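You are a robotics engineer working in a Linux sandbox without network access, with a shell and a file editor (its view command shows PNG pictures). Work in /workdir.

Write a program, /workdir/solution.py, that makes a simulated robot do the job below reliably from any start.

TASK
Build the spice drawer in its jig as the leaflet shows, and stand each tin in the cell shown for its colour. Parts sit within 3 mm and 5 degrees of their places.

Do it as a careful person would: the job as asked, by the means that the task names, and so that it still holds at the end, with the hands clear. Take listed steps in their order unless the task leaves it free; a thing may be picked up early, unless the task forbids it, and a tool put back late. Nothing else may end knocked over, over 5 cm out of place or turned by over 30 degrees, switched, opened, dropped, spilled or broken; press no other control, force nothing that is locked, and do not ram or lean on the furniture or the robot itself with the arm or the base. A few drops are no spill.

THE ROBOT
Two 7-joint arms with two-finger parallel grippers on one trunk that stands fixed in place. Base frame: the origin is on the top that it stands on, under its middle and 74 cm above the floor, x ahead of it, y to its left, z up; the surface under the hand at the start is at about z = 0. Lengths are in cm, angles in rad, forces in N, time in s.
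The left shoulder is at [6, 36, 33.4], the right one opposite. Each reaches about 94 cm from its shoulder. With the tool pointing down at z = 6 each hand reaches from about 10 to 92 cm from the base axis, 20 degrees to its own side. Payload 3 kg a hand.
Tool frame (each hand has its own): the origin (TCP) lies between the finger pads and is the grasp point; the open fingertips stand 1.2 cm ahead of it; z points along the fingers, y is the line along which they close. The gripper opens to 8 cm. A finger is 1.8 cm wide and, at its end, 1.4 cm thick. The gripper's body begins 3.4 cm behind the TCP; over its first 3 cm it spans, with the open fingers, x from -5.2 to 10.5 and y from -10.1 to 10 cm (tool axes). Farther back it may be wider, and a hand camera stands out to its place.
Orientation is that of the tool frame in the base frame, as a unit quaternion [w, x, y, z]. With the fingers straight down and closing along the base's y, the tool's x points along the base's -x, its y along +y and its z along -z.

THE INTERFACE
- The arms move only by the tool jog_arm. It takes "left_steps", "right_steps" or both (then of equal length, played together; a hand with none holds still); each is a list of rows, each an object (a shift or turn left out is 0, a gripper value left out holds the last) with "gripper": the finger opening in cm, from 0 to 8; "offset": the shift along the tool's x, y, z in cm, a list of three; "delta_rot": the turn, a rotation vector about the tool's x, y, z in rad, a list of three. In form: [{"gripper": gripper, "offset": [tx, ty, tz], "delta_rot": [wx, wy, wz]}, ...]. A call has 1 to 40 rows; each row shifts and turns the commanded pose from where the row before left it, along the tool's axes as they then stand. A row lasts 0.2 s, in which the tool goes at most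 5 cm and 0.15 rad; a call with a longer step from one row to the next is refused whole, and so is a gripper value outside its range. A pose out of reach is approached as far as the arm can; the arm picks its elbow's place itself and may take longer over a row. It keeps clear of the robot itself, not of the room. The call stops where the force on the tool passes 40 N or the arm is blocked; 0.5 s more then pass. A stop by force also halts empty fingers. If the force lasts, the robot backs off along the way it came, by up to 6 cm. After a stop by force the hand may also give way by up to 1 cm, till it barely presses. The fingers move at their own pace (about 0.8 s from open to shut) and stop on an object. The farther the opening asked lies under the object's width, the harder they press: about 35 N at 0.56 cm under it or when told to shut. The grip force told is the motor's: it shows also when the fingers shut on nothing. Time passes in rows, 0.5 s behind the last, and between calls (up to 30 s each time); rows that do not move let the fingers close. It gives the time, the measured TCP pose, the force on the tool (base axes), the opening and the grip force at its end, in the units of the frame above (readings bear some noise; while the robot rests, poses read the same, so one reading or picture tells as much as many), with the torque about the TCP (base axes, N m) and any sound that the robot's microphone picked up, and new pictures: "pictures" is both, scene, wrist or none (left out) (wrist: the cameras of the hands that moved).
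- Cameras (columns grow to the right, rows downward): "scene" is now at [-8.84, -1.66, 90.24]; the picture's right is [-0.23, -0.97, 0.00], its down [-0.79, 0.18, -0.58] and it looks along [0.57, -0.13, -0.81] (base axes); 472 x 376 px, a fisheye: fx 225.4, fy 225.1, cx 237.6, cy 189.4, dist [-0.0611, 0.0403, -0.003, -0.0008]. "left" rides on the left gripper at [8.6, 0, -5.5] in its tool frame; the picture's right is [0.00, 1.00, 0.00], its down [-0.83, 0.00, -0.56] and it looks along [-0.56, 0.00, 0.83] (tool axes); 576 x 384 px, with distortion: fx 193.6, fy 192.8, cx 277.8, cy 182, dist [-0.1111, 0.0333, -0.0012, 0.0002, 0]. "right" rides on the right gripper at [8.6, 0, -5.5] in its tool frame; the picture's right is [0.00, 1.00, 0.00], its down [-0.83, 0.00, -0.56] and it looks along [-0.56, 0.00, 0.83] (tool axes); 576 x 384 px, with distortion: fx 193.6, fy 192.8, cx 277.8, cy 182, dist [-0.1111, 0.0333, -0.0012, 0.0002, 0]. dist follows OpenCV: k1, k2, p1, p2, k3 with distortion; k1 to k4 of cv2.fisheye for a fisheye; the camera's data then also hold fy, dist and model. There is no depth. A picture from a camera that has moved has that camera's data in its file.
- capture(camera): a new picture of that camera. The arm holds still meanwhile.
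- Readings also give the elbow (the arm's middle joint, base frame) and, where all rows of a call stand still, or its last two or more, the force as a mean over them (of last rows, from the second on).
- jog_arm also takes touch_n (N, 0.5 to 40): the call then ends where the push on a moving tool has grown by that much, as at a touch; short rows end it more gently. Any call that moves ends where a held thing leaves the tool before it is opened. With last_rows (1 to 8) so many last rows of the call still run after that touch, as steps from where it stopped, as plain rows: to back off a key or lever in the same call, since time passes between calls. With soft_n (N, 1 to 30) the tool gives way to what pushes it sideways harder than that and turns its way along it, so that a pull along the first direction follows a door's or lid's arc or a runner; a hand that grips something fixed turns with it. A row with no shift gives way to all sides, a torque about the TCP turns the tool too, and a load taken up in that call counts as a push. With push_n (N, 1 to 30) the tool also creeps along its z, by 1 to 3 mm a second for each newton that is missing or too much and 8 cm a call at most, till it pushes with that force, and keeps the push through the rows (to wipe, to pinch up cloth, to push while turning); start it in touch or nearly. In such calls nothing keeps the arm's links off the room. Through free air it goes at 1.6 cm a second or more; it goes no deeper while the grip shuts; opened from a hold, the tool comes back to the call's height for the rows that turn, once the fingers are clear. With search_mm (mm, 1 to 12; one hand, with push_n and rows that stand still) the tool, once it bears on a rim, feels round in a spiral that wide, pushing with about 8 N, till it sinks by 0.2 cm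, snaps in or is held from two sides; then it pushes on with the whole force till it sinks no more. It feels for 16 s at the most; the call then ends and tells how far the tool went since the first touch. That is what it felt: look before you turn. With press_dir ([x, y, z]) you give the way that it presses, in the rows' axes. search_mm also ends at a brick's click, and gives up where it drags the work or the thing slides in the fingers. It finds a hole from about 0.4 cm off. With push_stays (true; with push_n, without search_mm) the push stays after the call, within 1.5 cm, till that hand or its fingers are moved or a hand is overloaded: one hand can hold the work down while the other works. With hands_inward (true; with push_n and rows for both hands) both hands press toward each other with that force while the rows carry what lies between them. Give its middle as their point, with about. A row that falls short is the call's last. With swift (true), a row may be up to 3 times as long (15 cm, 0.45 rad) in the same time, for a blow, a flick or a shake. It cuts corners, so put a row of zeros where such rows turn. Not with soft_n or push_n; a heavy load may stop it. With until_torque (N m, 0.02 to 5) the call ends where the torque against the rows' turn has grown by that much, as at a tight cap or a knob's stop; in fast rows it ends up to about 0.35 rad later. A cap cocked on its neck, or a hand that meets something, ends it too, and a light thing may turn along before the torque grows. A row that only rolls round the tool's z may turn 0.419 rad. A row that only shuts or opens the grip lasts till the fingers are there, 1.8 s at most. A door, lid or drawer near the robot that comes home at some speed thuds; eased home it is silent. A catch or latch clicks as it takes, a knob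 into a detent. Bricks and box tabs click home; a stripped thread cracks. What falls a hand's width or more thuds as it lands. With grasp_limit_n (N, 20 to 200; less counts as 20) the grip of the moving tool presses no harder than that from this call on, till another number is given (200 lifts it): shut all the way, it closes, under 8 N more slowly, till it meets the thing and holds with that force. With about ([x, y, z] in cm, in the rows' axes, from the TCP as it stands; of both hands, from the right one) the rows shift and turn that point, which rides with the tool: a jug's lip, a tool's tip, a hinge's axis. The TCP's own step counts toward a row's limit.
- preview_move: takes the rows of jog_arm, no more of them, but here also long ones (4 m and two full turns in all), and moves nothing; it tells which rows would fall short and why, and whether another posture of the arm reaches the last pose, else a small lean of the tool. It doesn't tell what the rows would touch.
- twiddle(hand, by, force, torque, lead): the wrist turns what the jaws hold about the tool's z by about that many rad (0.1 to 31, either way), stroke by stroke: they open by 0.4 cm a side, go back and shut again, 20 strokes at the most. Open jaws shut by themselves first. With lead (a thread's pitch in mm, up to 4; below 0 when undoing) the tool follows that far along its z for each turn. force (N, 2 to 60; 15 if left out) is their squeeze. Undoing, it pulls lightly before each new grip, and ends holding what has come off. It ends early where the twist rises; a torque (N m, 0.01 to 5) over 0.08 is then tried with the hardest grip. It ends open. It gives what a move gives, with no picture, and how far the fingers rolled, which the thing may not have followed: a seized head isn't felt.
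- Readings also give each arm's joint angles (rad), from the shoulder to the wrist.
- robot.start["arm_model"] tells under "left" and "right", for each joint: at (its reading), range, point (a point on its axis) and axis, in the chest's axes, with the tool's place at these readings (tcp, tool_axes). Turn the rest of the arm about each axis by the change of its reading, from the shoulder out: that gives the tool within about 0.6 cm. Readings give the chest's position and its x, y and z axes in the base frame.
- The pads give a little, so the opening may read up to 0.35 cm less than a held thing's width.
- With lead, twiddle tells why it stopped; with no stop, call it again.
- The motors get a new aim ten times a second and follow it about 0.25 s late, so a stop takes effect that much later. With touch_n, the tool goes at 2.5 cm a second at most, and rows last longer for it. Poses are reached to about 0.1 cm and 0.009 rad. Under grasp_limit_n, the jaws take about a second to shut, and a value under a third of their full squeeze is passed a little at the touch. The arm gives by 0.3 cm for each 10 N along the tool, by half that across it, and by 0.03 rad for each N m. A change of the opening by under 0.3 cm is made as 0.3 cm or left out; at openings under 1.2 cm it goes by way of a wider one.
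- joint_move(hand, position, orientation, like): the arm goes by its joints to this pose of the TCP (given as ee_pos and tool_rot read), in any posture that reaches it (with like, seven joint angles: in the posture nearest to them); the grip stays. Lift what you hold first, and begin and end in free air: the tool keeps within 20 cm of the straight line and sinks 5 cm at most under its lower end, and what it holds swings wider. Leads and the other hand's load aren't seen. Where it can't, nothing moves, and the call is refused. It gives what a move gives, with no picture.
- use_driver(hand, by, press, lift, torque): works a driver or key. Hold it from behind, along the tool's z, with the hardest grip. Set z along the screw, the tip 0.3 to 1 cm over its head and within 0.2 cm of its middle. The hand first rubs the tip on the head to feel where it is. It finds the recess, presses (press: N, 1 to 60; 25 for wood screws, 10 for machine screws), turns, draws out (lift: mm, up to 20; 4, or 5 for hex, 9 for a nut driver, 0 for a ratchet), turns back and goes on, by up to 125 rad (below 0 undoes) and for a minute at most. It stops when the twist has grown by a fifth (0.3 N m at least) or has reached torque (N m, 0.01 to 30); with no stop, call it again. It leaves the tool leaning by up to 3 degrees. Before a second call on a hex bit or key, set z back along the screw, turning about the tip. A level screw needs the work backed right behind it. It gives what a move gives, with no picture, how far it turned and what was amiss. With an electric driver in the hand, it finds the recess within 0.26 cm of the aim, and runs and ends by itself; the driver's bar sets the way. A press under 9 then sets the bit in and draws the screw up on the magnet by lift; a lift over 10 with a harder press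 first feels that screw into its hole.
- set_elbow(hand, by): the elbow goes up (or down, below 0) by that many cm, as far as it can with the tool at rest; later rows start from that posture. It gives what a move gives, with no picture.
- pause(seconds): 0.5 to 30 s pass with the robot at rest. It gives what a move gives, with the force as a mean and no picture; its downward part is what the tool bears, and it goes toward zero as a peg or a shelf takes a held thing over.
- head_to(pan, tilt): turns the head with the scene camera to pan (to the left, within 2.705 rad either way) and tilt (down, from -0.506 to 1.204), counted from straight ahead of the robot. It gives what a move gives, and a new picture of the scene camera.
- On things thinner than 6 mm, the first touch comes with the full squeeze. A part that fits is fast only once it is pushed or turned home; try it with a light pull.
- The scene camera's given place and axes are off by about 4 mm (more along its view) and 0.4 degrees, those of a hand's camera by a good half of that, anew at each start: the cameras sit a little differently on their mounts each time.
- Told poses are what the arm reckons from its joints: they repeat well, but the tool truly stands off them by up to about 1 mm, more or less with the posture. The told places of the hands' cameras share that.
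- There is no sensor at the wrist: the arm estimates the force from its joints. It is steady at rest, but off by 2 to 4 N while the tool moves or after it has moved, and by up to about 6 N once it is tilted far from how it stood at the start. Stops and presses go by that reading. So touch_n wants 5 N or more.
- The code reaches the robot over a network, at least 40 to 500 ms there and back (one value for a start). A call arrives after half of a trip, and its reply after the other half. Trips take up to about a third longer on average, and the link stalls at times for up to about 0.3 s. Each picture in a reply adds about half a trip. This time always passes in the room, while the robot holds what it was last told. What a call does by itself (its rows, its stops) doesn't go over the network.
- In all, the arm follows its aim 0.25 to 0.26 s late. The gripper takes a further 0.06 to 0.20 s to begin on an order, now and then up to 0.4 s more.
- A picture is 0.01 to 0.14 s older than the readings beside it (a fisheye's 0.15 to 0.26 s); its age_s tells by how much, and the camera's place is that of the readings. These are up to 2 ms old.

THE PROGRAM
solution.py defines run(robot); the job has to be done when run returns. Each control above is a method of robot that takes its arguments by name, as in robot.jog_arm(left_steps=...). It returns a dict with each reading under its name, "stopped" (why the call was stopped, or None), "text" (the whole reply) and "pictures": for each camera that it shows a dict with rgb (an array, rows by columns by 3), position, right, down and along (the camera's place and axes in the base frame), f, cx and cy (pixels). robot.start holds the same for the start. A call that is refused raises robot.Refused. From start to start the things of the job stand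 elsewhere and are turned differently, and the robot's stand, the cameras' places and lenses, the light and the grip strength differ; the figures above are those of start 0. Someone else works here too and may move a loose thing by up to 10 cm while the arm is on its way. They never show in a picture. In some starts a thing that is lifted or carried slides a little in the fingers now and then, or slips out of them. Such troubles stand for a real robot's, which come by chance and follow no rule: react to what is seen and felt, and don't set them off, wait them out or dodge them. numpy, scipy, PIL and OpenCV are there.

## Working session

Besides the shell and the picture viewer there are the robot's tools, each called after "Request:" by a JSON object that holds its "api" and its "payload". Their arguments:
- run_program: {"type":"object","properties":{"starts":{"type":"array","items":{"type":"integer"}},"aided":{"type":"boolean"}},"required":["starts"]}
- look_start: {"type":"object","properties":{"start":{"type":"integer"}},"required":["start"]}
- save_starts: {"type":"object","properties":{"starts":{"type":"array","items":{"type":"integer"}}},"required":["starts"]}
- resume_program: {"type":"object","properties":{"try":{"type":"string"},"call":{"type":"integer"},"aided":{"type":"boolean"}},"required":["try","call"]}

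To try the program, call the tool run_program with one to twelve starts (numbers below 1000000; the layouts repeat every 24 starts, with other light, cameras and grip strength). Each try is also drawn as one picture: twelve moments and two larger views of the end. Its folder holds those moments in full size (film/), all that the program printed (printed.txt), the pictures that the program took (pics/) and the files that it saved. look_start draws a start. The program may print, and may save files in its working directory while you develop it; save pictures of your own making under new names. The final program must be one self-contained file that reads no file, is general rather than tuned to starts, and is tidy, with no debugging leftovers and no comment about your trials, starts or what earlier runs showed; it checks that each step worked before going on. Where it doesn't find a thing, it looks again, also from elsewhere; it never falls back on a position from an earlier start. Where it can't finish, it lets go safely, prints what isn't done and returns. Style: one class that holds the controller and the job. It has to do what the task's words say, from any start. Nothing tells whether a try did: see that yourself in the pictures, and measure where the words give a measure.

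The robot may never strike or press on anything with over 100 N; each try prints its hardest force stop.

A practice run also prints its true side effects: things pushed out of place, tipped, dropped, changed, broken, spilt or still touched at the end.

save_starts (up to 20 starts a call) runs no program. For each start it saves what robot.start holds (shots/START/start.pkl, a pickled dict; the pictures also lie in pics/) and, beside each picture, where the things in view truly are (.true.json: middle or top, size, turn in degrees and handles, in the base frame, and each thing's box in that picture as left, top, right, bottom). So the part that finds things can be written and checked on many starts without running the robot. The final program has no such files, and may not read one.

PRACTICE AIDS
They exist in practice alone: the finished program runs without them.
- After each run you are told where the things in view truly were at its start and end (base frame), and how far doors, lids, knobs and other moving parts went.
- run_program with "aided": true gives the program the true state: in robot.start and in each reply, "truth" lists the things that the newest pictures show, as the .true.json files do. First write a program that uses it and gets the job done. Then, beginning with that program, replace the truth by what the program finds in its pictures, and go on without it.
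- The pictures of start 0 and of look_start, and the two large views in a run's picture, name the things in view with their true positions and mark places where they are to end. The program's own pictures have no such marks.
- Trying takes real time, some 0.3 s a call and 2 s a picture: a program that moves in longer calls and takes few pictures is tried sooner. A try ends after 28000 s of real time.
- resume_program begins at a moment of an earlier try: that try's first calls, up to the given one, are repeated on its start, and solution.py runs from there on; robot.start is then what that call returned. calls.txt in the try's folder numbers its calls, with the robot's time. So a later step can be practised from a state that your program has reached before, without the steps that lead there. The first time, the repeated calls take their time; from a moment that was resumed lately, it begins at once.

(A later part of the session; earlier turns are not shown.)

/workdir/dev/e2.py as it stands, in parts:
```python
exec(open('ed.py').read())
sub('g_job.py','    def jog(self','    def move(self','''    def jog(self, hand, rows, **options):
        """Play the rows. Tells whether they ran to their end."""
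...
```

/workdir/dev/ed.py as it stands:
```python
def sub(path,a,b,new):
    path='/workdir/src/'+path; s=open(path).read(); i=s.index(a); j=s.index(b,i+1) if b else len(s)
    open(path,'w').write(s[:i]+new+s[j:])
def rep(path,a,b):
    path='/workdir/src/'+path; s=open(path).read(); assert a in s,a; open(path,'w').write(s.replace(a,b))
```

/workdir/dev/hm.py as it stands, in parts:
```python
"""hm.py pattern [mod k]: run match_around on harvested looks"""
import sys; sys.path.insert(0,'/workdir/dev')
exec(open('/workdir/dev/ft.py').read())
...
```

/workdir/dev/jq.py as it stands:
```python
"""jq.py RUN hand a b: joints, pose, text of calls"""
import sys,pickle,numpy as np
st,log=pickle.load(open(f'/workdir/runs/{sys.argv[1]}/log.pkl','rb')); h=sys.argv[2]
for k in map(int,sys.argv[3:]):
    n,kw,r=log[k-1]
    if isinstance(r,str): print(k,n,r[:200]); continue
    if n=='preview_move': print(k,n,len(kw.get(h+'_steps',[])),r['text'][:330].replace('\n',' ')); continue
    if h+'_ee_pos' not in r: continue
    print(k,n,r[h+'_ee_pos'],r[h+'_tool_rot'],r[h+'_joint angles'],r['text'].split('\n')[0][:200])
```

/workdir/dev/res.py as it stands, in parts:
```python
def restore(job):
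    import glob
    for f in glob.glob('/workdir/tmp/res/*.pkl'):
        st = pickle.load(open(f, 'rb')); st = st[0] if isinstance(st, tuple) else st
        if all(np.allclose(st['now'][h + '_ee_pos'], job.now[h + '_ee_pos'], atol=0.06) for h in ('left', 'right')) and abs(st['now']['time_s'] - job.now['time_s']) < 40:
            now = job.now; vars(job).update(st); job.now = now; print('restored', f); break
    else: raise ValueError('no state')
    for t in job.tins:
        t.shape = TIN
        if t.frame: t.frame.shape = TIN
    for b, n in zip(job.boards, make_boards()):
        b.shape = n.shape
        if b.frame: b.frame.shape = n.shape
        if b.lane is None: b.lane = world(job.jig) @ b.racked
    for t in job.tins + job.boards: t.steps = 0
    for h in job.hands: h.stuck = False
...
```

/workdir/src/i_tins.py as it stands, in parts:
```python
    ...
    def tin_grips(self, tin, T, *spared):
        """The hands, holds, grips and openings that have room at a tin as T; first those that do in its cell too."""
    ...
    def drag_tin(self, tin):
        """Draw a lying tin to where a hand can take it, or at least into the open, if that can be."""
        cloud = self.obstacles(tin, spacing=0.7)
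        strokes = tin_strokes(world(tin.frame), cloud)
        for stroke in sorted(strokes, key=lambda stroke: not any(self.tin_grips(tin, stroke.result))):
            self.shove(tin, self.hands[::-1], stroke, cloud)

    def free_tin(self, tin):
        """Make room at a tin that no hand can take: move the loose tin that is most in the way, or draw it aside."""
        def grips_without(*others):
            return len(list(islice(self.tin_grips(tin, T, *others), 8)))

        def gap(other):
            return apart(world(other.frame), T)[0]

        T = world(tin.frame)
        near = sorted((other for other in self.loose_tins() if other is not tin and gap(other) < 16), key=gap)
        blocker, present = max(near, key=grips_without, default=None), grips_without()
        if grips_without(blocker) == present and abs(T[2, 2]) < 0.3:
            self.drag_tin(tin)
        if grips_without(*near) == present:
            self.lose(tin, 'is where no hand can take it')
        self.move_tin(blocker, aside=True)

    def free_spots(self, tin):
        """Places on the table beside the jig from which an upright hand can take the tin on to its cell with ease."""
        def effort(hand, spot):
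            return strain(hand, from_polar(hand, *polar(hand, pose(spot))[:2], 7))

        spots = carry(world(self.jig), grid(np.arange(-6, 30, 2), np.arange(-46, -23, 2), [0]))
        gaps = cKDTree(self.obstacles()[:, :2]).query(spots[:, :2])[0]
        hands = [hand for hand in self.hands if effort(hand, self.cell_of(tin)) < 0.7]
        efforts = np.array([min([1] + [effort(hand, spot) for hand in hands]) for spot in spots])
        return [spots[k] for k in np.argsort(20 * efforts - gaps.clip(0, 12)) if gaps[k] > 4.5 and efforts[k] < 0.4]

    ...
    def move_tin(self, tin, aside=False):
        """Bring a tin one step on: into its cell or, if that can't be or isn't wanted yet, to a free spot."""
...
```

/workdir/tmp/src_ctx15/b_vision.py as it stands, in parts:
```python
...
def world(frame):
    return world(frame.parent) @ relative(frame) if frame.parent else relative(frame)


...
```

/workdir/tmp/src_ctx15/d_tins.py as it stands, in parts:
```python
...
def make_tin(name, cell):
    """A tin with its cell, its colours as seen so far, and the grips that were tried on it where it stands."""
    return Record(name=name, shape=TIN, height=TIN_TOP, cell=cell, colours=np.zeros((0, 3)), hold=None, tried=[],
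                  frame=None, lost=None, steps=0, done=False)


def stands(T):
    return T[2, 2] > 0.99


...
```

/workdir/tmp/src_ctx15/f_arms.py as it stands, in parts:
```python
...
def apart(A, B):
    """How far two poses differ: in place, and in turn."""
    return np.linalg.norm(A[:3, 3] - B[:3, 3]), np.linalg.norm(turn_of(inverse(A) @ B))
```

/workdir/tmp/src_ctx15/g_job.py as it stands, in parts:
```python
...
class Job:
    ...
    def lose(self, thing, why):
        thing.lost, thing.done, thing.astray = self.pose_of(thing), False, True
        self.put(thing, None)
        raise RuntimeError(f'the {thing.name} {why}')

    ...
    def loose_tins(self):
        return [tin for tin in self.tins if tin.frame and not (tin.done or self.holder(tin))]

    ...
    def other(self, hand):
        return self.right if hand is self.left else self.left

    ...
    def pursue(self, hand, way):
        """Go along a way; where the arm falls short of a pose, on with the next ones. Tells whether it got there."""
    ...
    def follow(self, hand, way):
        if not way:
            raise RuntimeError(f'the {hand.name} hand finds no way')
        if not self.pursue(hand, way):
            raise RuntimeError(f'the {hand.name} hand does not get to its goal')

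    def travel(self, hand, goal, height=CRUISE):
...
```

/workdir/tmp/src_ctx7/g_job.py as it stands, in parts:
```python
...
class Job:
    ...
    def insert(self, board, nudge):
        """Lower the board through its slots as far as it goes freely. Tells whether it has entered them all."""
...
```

```bash
cd /workdir; cat > /tmp/e3.py <<'E'
import sys; sys.path.insert(0,'/workdir/dev')
from ed import *
sub('i_tins.py','    def free_tin(','    def free_spots(','''    def free_tin(self, tin):
        """Make room at a tin that no hand can take: move the loose tin that is most in the way, or draw it aside."""
        def grips_without(*others):
            return len(list(islice(self.tin_grips(tin, T, *others), 8)))

        def gap(other):
            return apart(world(other.frame), T)[0]

        T = world(tin.frame)
        near = [other for other in self.loose_tins() if other.name not in (tin.name, *tin.ousted) and gap(other) < 16]
        blocker = max(sorted(near, key=gap), key=grips_without, default=None)
        if abs(T[2, 2]) < 0.3 and not (blocker and grips_without(blocker)):
            self.drag_tin(tin)
        if not (blocker and grips_without(*near)):
            self.lose(tin, 'is where no hand can take it')
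        self.move_tin(blocker, aside=True)
        tin.ousted.append(blocker.name)

''')
rep('d_tins.py','''    """A tin with its cell, its colours as seen so far, and the grips that were tried on it where it stands."""''','''    """A tin with its cell, its colours as seen so far, the grips that were tried on it where it stands, and the
    names of the tins that were moved aside for it."""''')
rep('d_tins.py','''                  frame=None, lost=None, steps=0, done=False)''','''                  ousted=[], frame=None, lost=None, steps=0, done=False)''')
rep('g_job.py','''        if not self.pursue(hand, way):
            raise RuntimeError(f'the {hand.name} hand does not get to its goal')''','''        if not self.pursue(hand, way):
            hand.stuck = True
            raise RuntimeError(f'the {hand.name} hand does not get to its goal')''')
E
python /tmp/e3.py; sed -i 's/    for t in job.tins:$/    for t in job.tins:\n        vars(t).setdefault("ousted", [])/' dev/res.py dev/hm.py
for r in runs/*_start{8,32,56,80,104,128,152}; do [ -f $r/trace.txt ] && { echo $r; awk '/PLAN tin for cell 4/{on=1} /PLAN tin for cell 6/{on=0} on' $r/trace.txt | grep -E "PLAN|TROUBLE|over" | tail -n +3 | cut -c1-150 | head -9; }; done; sed -n 2p runs/066_start152/trace.txt
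```

```text
runs/014_start8
runs/016_start8
runs/017_start8
runs/019_start8
#162 PLAN tin for cell 5 [  4.67 -22.81] 12 None
runs/020_start8
runs/021_start8
runs/022_start8
runs/023_start8
#144 PLAN tin for cell 5 [  4.6  -22.86] left [58.88 -1.59  6.89 -0.15  0.55] strain 0.58 1
runs/024_start8
#461 PLAN tin for cell 5 [  4.7  -22.82] left [58.84 -1.59  6.89  0.02  0.55] strain 0.72 7
#693 TROUBLE the tin for cell 5 cannot be carried anywhere
runs/029_start56
#625 PLAN tin for cell 5 [  4.92 -22.7   -0.  ] right [13.33  1.65  6.88 -0.43 -0.8   0.  ] open 4.6 strain 0.59 1
  #631 over [39.15 -5.01  0.67] [45.37  0.75 14.11  2.39 -0.81  0.  ]
runs/032_start80
#698 PLAN tin for cell 4 [ 47.76 -25.8    2.2 ] right [42.09  0.32  2.85  0.25 -0.17  0.02] open 7.7 strain 0.01 1
#702 TROUBLE the tin for cell 4 cannot be carried anywhere merit 0.73
#702 TROUBLE the tin for cell 4 cannot be carried anywhere merit 0.73
#702 TROUBLE the tin for cell 4 cannot be carried anywhere merit 0.73
runs/043_start104
#500 TROUBLE the left hand does not get to its goal merit 0.56
#552 TROUBLE the left hand does not get to its goal merit 0.56
#557 PLAN tin for cell 5 [  4.82 -22.9   -0.  ] left [58.92 -1.59  6.89 -0.15  0.55 -0.  ] open 5.6 strain 0.73 8
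  #569 over [39.25 -5.09  0.74] [52.68 -0.89 14.2  -0.15  0.55  0.  ]
runs/050_start104
runs/051_start104
runs/060_start128
#488 TROUBLE the left hand does not get to its goal merit 0.64
#529 PLAN tin for cell 5 [  4.86 -22.86  -0.  ] left [58.85 -1.59  6.89  0.02  0.55 -0.  ] open 5.6 strain 0.72 8
#534 TROUBLE the tin for cell 5 is not between the fingers merit 0.69
#577 PLAN tin for cell 5 [  4.94 -22.82   0.  ] left [58.81 -1.59  6.88 -0.33  0.8   0.  ] open 4.6 strain 0.53 9
  #591 over [39.15 -5.09  0.68] [52.8  -0.89 14.18  1.76  0.8   0.01]
runs/066_start152
#473 TROUBLE the left hand does not get to its goal merit 0.55
#513 PLAN tin for cell 5 [  4.83 -22.75  -0.  ] left [58.76 -1.59  6.89  0.02  0.55 -0.  ] open 5.6 strain 0.71 8
#955 TROUBLE the tin for cell 5 cannot be carried anywhere merit 0.65
  #987 over [ 40.74 -39.    -0.17] [82.71 -1.14 13.16  0.08  0.55 -0.  ]
#999 PLAN tin for cell 5 [ 40.74 -39.    -0.17] right [34.86 -0.09  6.43  0.44  0.    0.  ] open 5.6 strain 0.00 1
  #1005 over [39.13 -5.    0.69] [45.44  0.75 13.93  0.47  0.   -0.  ]
   tins [ 29.7 -40. ] [ 32.2 -26.2] [ 23.8 -17.5] [ 42.9 -41.4] [  4.8 -22.7] [ 52.2 -26.3] [14.2  0.5] [ 37.9 -17. ] [ 40.2 -27.5] [ 13.3 -21.8]
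```

```bash
cd /workdir; awk '/#467 tin/{on=1} /#540/{on=0} on' runs/066_start152/trace.txt | cut -c1-120 | awk 'NR<=62'; python dev/jq.py 066_start152 left 471 472 473 513 517; awk '/#955/{on=1} /#987/{on=0} on' runs/066_start152/trace.txt | cut -c1-120 | tail -12
```

```text
  #467 tin right [39.19  1.07  0.67] moved [0.02 0.06] merit 0.55 inJ [0.05 0.07] 
#473 TROUBLE the left hand does not get to its goal merit 0.55
  #474 preview row 7: the arm would meet the robot's body; short by 0.0 cm and 0.122 
  #475 preview row 2: the arm would meet the other arm; short by 0.9 cm and 0.0 rad; 
  #476 preview row 1: the arm would meet the other arm; short by 4.6 cm and 0.0 rad; 
  #477 preview row 1: the arm would meet the other arm; short by 4.6 cm and 0.0 rad; 
  #478 preview row 1: the arm would meet the other arm; short by 4.6 cm and 0.0 rad; 
  #479 preview row 1: the arm would meet the other arm; short by 4.6 cm and 0.0 rad; 
  #480 preview row 7: the arm would meet the robot's body; short by 0.0 cm and 0.122 
  #481 preview row 2: the arm would meet the other arm; short by 0.9 cm and 0.0 rad; 
  #482 preview row 1: the arm would meet the other arm; short by 4.6 cm and 0.0 rad; 
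  #483 preview row 1: the arm would meet the other arm; short by 4.6 cm and 0.0 rad; 
  #484 preview row 1: the arm would meet the other arm; short by 4.6 cm and 0.0 rad; 
  #485 preview row 1: the arm would meet the other arm; short by 4.6 cm and 0.0 rad; 
  #486 preview row 7: the arm would meet the robot's body; short by 0.0 cm and 0.122 
  #487 preview row 2: the arm would meet the other arm; short by 0.9 cm and 0.0 rad; 
  #488 preview row 1: the arm would meet the other arm; short by 4.6 cm and 0.0 rad; 
  #489 preview row 1: the arm would meet the other arm; short by 4.6 cm and 0.0 rad; 
  #490 preview row 1: the arm would meet the other arm; short by 2.1 cm and 0.0 rad; 
  #491 preview row 1: the arm would meet the other arm; short by 4.6 cm and 0.0 rad; 
  #492 preview row 5: the arm would meet the other arm; short by 0.0 cm and 0.052 rad
  #493 preview row 2: the arm would meet the other arm; short by 0.9 cm and 0.0 rad; 
  #494 preview row 1: the arm would meet the other arm; short by 4.6 cm and 0.0 rad; 
  #495 preview row 1: the arm would meet the other arm; short by 4.6 cm and 0.0 rad; 
  #496 preview row 1: the arm would meet the other arm; short by 4.6 cm and 0.0 rad; 
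  #497 preview row 1: the arm would meet the other arm; short by 4.6 cm and 0.0 rad; 
  #498 preview row 7: the arm would meet the robot's body; short by 0.0 cm and 0.122 
  #499 preview row 2: the arm would meet the other arm; short by 0.9 cm and 0.0 rad; 
  #500 preview row 1: the arm would meet the other arm; short by 4.6 cm and 0.0 rad; 
  #501 preview row 1: the arm would meet the other arm; short by 4.6 cm and 0.0 rad; 
  #502 preview row 1: the arm would meet the other arm; short by 2.1 cm and 0.0 rad; 
  #503 preview row 1: the arm would meet the other arm; short by 2.1 cm and 0.0 rad; 
  #504 preview row 5: the arm would meet the other arm; short by 0.0 cm and 0.087 rad
  #505 preview row 2: the arm would meet the other arm; short by 0.9 cm and 0.0 rad; 
  #506 preview row 1: the arm would meet the other arm; short by 4.6 cm and 0.0 rad; 
  #507 preview row 1: the arm would meet the other arm; short by 4.6 cm and 0.0 rad; 
  #508 preview row 1: the arm would meet the other arm; short by 4.6 cm and 0.0 rad; 
  #509 preview row 1: the arm would meet the other arm; short by 4.6 cm and 0.0 rad; 
#513 PLAN tin for cell 5 [  4.83 -22.75  -0.  ] left [58.76 -1.59  6.89  0.02  0.55 -0.  ] open 5.6 strain 0.71 8
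  #514 tin left [  5.   -22.95   0.05] moved [ 0.17 -0.2 ] merit 0.65 inJ  
  #517 took left w 3.7 tool in thing [ -0.01   0.     6.9    0.   259.16   0.  ]
  #518 preview row 3: the arm would meet the robot's body; short by 3.2 cm and 0.0 ra
  #519 preview row 3: the arm would meet the robot's body; short by 3.2 cm and 0.0 ra
  #520 preview row 3: the arm would meet the robot's body; short by 3.2 cm and 0.0 ra
  #521 preview row 3: the arm would meet the robot's body; short by 3.2 cm and 0.0 ra
  #522 preview row 3: the arm would meet the robot's body; short by 3.7 cm and 0.0 ra
  #523 preview row 3: the arm would meet the robot's body; short by 3.7 cm and 0.0 ra
  #524 preview row 3: the arm would meet the robot's body; short by 2.8 cm and 0.0 ra
  #525 preview row 3: the arm would meet the robot's body; short by 2.8 cm and 0.0 ra
  #526 preview row 3: the arm would meet the robot's body; short by 2.8 cm and 0.0 ra
  #527 preview row 3: the arm would meet the robot's body; short by 2.8 cm and 0.0 ra
  #528 preview row 3: the arm would meet the robot's body; short by 2.8 cm and 0.0 ra
  #529 preview row 3: the arm would meet the robot's body; short by 2.8 cm and 0.0 ra
  #530 preview row 3: the arm would meet the robot's body; short by 2.8 cm and 0.0 ra
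  #531 preview row 3: the arm would meet the robot's body; short by 2.8 cm and 0.0 ra
  #532 preview row 3: the arm would meet the robot's body; short by 2.8 cm and 0.0 ra
  #533 preview row 3: the arm would meet the robot's body; short by 2.8 cm and 0.0 ra
  #534 preview row 3: the arm would meet the robot's body; short by 2.8 cm and 0.0 ra
  #535 preview row 2: the arm would meet the robot's body; short by 2.8 cm and 0.0 ra
  #536 preview row 3: the arm would meet the robot's body; short by 1.6 cm and 0.0 ra
  #537 preview row 3: the arm would meet the robot's body; short by 3.2 cm and 0.0 ra
  #538 preview row 3: the arm would meet the robot's body; short by 3.2 cm and 0.0 ra
471 jog_arm [30.0, 61.92, 34.97] [0.001, -0.25, 0.968, 0.001] [-0.654, -0.637, -0.152, 2.62, -0.099, 1.152, -0.23] time_s: 739.1
472 jog_arm [4.75, -22.73, 16.57] [0.163, 0.835, 0.39, -0.352] [1.211, 0.305, 0.367, 2.241, 1.606, 0.4, -2.215] time_s: 747.1
473 jog_arm [4.79, -22.73, 16.53] [0.163, 0.835, 0.39, -0.352] [1.211, 0.305, 0.367, 2.239, 1.606, 0.4, -2.218] time_s: 747.8
513 jog_arm [4.85, -22.75, 11.9] [0.191, 0.682, 0.678, -0.195] [1.337, 0.494, 0.456, 2.227, 1.206, -0.281, -1.161] time_s: 756.5
517 jog_arm [5.0, -22.94, 6.9] [0.191, 0.68, 0.681, -0.192] [1.192, 0.681, 0.588, 2.21, 0.988, -0.428, -1.051] time_s: 761.5
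  #967 preview row 1: the arm would meet the robot's body; short by 0.4 cm and 0.0 ra
  #968 preview row 1: the arm would meet the robot's body; short by 0.4 cm and 0.0 ra
  #969 preview row 2: the arm would meet the robot's body; short by 2.8 cm and 0.0 ra
  #970 preview row 4: the arm would meet the other arm; short by 4.3 cm and 0.0 rad; 
  #971 preview row 2: the arm would meet the robot's body; short by 2.8 cm and 0.0 ra
  #972 preview row 4: the arm would meet the other arm; short by 4.3 cm and 0.0 rad; 
  #973 preview row 4: the arm would meet the other arm; short by 3.8 cm and 0.0 rad; 
  #974 preview row 4: the arm would meet the other arm; short by 3.8 cm and 0.0 rad; 
  #975 preview row 4: the arm would meet the other arm; short by 3.8 cm and 0.0 rad; 
  #976 preview row 2: the arm would meet the robot's body; short by 2.8 cm and 0.0 ra
  #977 preview row 3: the arm would meet the robot's body; short by 1.6 cm and 0.0 ra
  #978 preview row 3: the arm would meet the robot's body; short by 3.6 cm and 0.0 ra
```

```bash
cd /workdir && ./mk.sh && wc -l solution.py && cat src/i_tins.py
```

```text
2209 solution.py
    # ------------------------------------------------------------ tins

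    def cell_of(self, tin):
        return carry(world(self.jig), (*tin.cell, FLOOR))

    def rests(self, hand, hold, spot, cloud, most):
        """The poses in which the hand has room to set a tin down on that spot."""
        room = TIGHT if spot[2] > FLOOR / 2 else ROOMY
        return grips_about(hand, pose(spot), hold.rest, cloud, hold.width + room.slack, room.gap, most)

    def tin_grips(self, tin, T, *spared):
        """The hands, holds, grips and openings that have room at a tin as T; first those that do in its cell too."""
        cloud = self.obstacles(tin, *spared, spacing=0.7)
        first = TIGHT if T[2, 3] > FLOOR / 2 else ROOMY
        plans = [(most, first, CAP_HOLDS, True) for most in (0.35, 0.6) if stands(T)]
        for most, kinds in product((0.6, 1.15), ((PASS_HOLDS, CAP_HOLDS), (LAY_HOLDS,))):
            plans += [(most, room, holds, False) for room, holds in product((ROOMY, TIGHT), kinds)]
        for most, room, holds, direct in plans:
            for hold, hand in product(holds, sorted(self.hands[::-1], key=lambda hand: hand.parked)):
                if not direct or next(self.rests(hand, hold, self.cell_of(tin), cloud, most), None) is not None:
                    opening = min(hold.width + room.slack, 8)
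                    for grip in islice(grips_about(hand, T, hold.local, cloud, opening, room.gap, most), 6):
                        yield hand, hold, grip, opening

    def go_to_tin(self, tin):
        """Bring a hand over the tin. Gives hand and grip, or None."""
        for hand, tin.hold, grip, opening in self.tin_grips(tin, world(tin.frame)):
            if self.approach(hand, tin, grip, opening):
                return hand, grip
        return tin.tried.clear()

    def drag_tin(self, tin):
        """Draw a lying tin to where a hand can take it, or at least into the open, if that can be."""
        cloud = self.obstacles(tin, spacing=0.7)
        strokes = tin_strokes(world(tin.frame), cloud)
        for stroke in sorted(strokes, key=lambda stroke: not any(self.tin_grips(tin, stroke.result))):
            self.shove(tin, self.hands[::-1], stroke, cloud)

    def free_tin(self, tin):
        """Make room at a tin that no hand can take: move the loose tin that is most in the way, or draw it aside."""
        def grips_without(*others):
            return len(list(islice(self.tin_grips(tin, T, *others), 8)))

        def gap(other):
            return apart(world(other.frame), T)[0]

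        T = world(tin.frame)
        near = [other for other in self.loose_tins() if other.name not in (tin.name, *tin.ousted) and gap(other) < 16]
        blocker = max(sorted(near, key=gap), key=grips_without, default=None)
        if abs(T[2, 2]) < 0.3 and not (blocker and grips_without(blocker)):
            self.drag_tin(tin)
        if not (blocker and grips_without(*near)):
            self.lose(tin, 'is where no hand can take it')
        self.move_tin(blocker, aside=True)
        tin.ousted.append(blocker.name)

    def free_spots(self, tin):
        """Places on the table beside the jig from which an upright hand can take the tin on to its cell with ease."""
        def effort(hand, spot):
            return strain(hand, from_polar(hand, *polar(hand, pose(spot))[:2], 7))

        spots = carry(world(self.jig), grid(np.arange(-6, 30, 2), np.arange(-46, -23, 2), [0]))
        gaps = cKDTree(self.obstacles()[:, :2]).query(spots[:, :2])[0]
        hands = [hand for hand in self.hands if effort(hand, self.cell_of(tin)) < 0.7]
        efforts = np.array([min([1] + [effort(hand, spot) for hand in hands]) for spot in spots])
        return [spots[k] for k in np.argsort(20 * efforts - gaps.clip(0, 12)) if gaps[k] > 4.5 and efforts[k] < 0.4]

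    def lies_handy(self, T, cloud):
        """Whether a tin that lies as T can be taken with ease in a hold by which it gets upright."""
        return any(True for hand, hold in product(self.hands, PASS_HOLDS + CAP_HOLDS)
                   for _ in grips_about(hand, T, hold.local, cloud, hold.width + ROOMY.slack, 0.7, 0.3))

    def sight_tin(self, hand, tin, reach, built=()):
        """See exactly where a tin is that is thought to be under the hand. Gives how far off that was."""
        view, T = self.look(hand), world(tin.frame)
        place = make_frame(pose(T[:3, 3]), play=make_play((0.3, 0.3, 0.05, 0, 0, 0)))
        tin.frame, outline = make_frame(shifted(T, -T[:3, 3]), place, shape=TIN), NEAR_TIN if stands(T) else FALLEN_TIN
        self.stage([view], [tin.frame], outline)
        search([view], view.bodies[0], offsets_of(span(reach, 0.1), span(reach, 0.1)), 1.0, place)
        self.stage([view], [tin.frame, *built], outline)
        fit([view], [frame.play for frame in (place, *built)], (3, 2))
        self.stage([view], [tin.frame], outline)
        if edge_merit([view]) < (0.15 if built else 0.3):
            tin.frame = make_frame(T, shape=TIN)
            self.lose(tin, 'is not where it was')
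        if stands(T):
            note_colours(view, tin)
        return (world(tin.frame) - T)[:3, 3] * (1, 1, 0)

    def aim(self, hand, tin, grip):
        """Correct a grip by how the tin shows under the hand. One that lies on the table is followed as it rolls."""
        T = world(tin.frame)
        if stands(T):
            return shifted(grip, self.sight_tin(hand, tin, 1.6))
        if (T @ middle_of(tin))[2, 3] > TIN_RADIUS + 0.4:
            return grip
        for _ in range(6):
            rolled = self.sight_tin(hand, tin, 2.2)
            grip = shifted(grip, rolled)
            if np.linalg.norm(rolled) < 0.2:
                return grip
            self.move(hand, raised(grip, 5), step=0.3, touch_n=10)
        return self.lose(tin, 'keeps rolling')

    def pass_tin(self, giver, tin):
        """Turn up the cap of a tin that is held by its body, and take it over by that with the other hand."""
        taker, hold, side = self.other(giver), CAP_HOLDS[0], giver.side
        upright, tipped = downward((42, 19 * side, 22), -1.7 * side), downward((38, -2 * side, 21), -1.7 * side, 1.05)
        self.travel(giver, upright)
        self.follow(giver, [tipped])
        grip = self.pose_of(tin) @ pose(turn=(0, 0, np.pi)) @ hold.local
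        self.grip(taker, hold.width + 2.5)
        self.travel(taker, grip @ pose((0, 0, -5)), 30)
        self.take(taker, tin, grip, hold.width, inverse(hold.local), grip @ pose((0, 0, -2.3)))
        tin.hold = hold
        self.grip(giver, 8)
        self.move(giver, tipped @ pose((0, 0, -9)), upright, step=3)
        return taker

    def carry_tin(self, hand, tin, spots):
        """Carry the held tin over the first of these spots at which its hold will do. Gives that spot."""
        def rests(spot, choosy):
            poses = self.rests(hand, tin.hold, spot, cloud, 0.4 if choosy and spot[2] < FLOOR / 2 else 0.9)
            if choosy and not tin.hold.stands:
                poses = (T for T in poses if self.lies_handy(T @ tin.frame.local, cloud))
            return islice(poses, 3)

        self.make_room_for(hand)
        cloud = self.obstacles(spacing=0.7)
        for spot, rest in islice(((s, T) for choosy in (True, False) for s in spots for T in rests(s, choosy)), 24):
            if way := self.way_to(hand, shifted(rest, (0, 0, 6.5)), 16.5, 6, [rest]):
                self.follow(hand, way)
                return spot
        raise RuntimeError(f'the {tin.name} cannot be carried anywhere')

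    def set_tin(self, hand, tin, spot):
        """Set the held tin down on the spot beneath it: its cell, or one on the table."""
        level, in_cell = self.tool(hand), spot[2] > FLOOR / 2
        if in_cell:
            view = self.look(hand)
            self.stage([view], self.built())
            view.screens.append(make_frame(tin.frame.local, view.tool, shape=TIN))
            fit([view], [frame.play for frame in self.built()])
            spot = self.cell_of(tin)
        goal = shifted(level, spot - (level @ tin.frame.local @ tin.hold.local @ inverse(tin.hold.rest))[:3, 3])
        self.move(hand, shifted(goal, (0, 0, 6)), step=0.25)
        if self.move(hand, shifted(goal, (0, 0, 1.2)), step=0.5, touch_n=10):
            self.move(hand, shifted(goal, (0, 0, -0.9)), step=0.2, touch_n=7)
        if self.tool(hand)[2, 3] > goal[2, 3] + 1.5:
            self.move(hand, level, step=1)
            raise RuntimeError(f'the {tin.name} does not come down on its place')
        self.put(tin, make_frame(pose(spot) if tin.hold.stands else self.pose_of(tin), shape=TIN))
        tin.tried.clear()
        self.release(hand, tin.hold.width + (TIGHT if in_cell else ROOMY).slack)
        if not tin.hold.stands:
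            self.lose(tin, 'lies on the table and may have rolled')

    def centre_tin(self, hand, tin):
        """See that the tin under the hand stands in the middle of its cell, and shift it there if not."""
        for limit in (0.14, 0.16, 0.19, 0.22, 0.25):
            self.sight_tin(hand, tin, 0.5, self.built())
            foot = world(tin.frame)[:3, 3]
            miss = (self.cell_of(tin) - foot) * (1, 1, 0)
            tin.done = np.linalg.norm(miss) < limit
            if tin.done:
                return tin.tried.clear()
            grip = pose(foot, (0, 0, yaw_of(self.tool(hand)))) @ tin.hold.local
            self.take(hand, tin, grip, tin.hold.width, inverse(tin.hold.local))
            self.move(hand, *[shifted(self.tool(hand), miss * part + (0, 0, up)) for part, up in
                              ((0, 0.4), (1, 0.6), (1, -0.2))], step=0.15, touch_n=10)
            self.put(tin, make_frame(pose(self.cell_of(tin)), shape=TIN))
            self.release(hand, tin.hold.width + TIGHT.slack)
        raise RuntimeError(f'the {tin.name} does not stay in the middle of its cell')

    def move_tin(self, tin, aside=False):
        """Bring a tin one step on: into its cell or, if that can't be or isn't wanted yet, to a free spot."""
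        hand, spots = self.holder(tin), self.free_spots(tin)
        if hand:
            spots = spots[tin.steps % 3 * 5:] or spots
        else:
            found, T = self.go_to_tin(tin), world(tin.frame)
            if not found:
                return self.lose(tin, 'is where no hand can take it') if aside else self.free_tin(tin)
            hand, grip = found
            if stands(T) and np.linalg.norm(T[:3, 3] - self.cell_of(tin)) < 0.8:
                return self.centre_tin(hand, tin)
            self.take(hand, tin, self.aim(hand, tin, grip), tin.hold.width, inverse(tin.hold.local))
            if not stands(T):
                self.move(hand, raised(self.tool(hand), 5), step=0.6)
            if stands(T) or tin.hold.passes:
                spots = [self.cell_of(tin)][aside:] + spots
            if tin.hold.passes:
                hand = self.pass_tin(hand, tin)
        spot = self.carry_tin(hand, tin, spots)
        self.set_tin(hand, tin, spot)
        if spot[2] > FLOOR / 2:
            self.centre_tin(hand, tin)

    def inspect(self):
        """Look over the filled drawer. A tin that doesn't show in the middle of its cell isn't done."""
        views = self.look_around(carry(world(self.jig), (11, 0, 0)))
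        for tin in self.tins:
            self.put(tin, make_frame(pose(self.cell_of(tin)), play=make_play((0.3, 0.3, 0, 0, 0, 0)), shape=TIN))
        frames = [tin.frame for tin in self.tins]
        self.stage(views, frames + self.built())
        fit(views, [frame.play for frame in frames + self.built() + [view.tool for view in views]], (5, 4, 3, 2))
        for k, tin in enumerate(self.tins):
            miss = (world(tin.frame)[:3, 3] - self.cell_of(tin))[:2]
            tin.done = np.linalg.norm(miss) < 0.22 and found_share(*[view.bodies[k] for view in views]) > 0.3

    # ------------------------------------------------------------ the whole

    def attempt(self, step, *arguments):
        """Take a step. Tells whether it went well, and prints why not."""
        try:
            step(*arguments)
        except (RuntimeError, self.robot.Refused) as trouble:
            print(f'Trouble: {trouble}.')
            return False
        return True

    def loosen_up(self):
        """Give a fresh start to a hand that was left turned, or that found no way from its posture."""
        self.unroll(self.right)
        for hand in self.hands:
            if hand.stuck:
                self.park(hand)

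    def next_thing(self):
        """What is in hand or lost, else the first thing that isn't done, else None."""
        things = self.boards + self.tins
        urgent = [thing for thing in things if self.holder(thing) or not thing.frame]
        return next(iter(urgent + [thing for thing in things if not thing.done]), None)

    def work(self):
        """Bring one thing after the other to its place, step by step. Tells whether all get there."""
        while thing := self.next_thing():
            thing.steps += 1
            if thing.steps > MOST_STEPS:
                return False
            self.attempt(self.loosen_up)
            if not thing.frame:
                self.attempt(self.locate, thing)
            else:
                self.attempt(self.move_tin if thing.shape is TIN else self.mount_board, thing)
        return True

    def clear_away(self, hand):
        if hand.load:
            self.let_go(hand)
        self.park(hand)

    def run(self):
        if any(self.attempt(self.survey, aside) for aside in (0, 5, -4)) and self.work():
            self.attempt(self.inspect)
            self.work()
        for hand in sorted(self.hands, key=lambda hand: hand.parked):
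            self.attempt(self.clear_away, hand)
        missing = [thing.name for thing in self.boards + self.tins if not thing.done]
        print('Not done: ' + ', '.join(missing) + '.' if missing else 'The drawer is built and filled.')


def run(robot):
    Job(robot).run()
```

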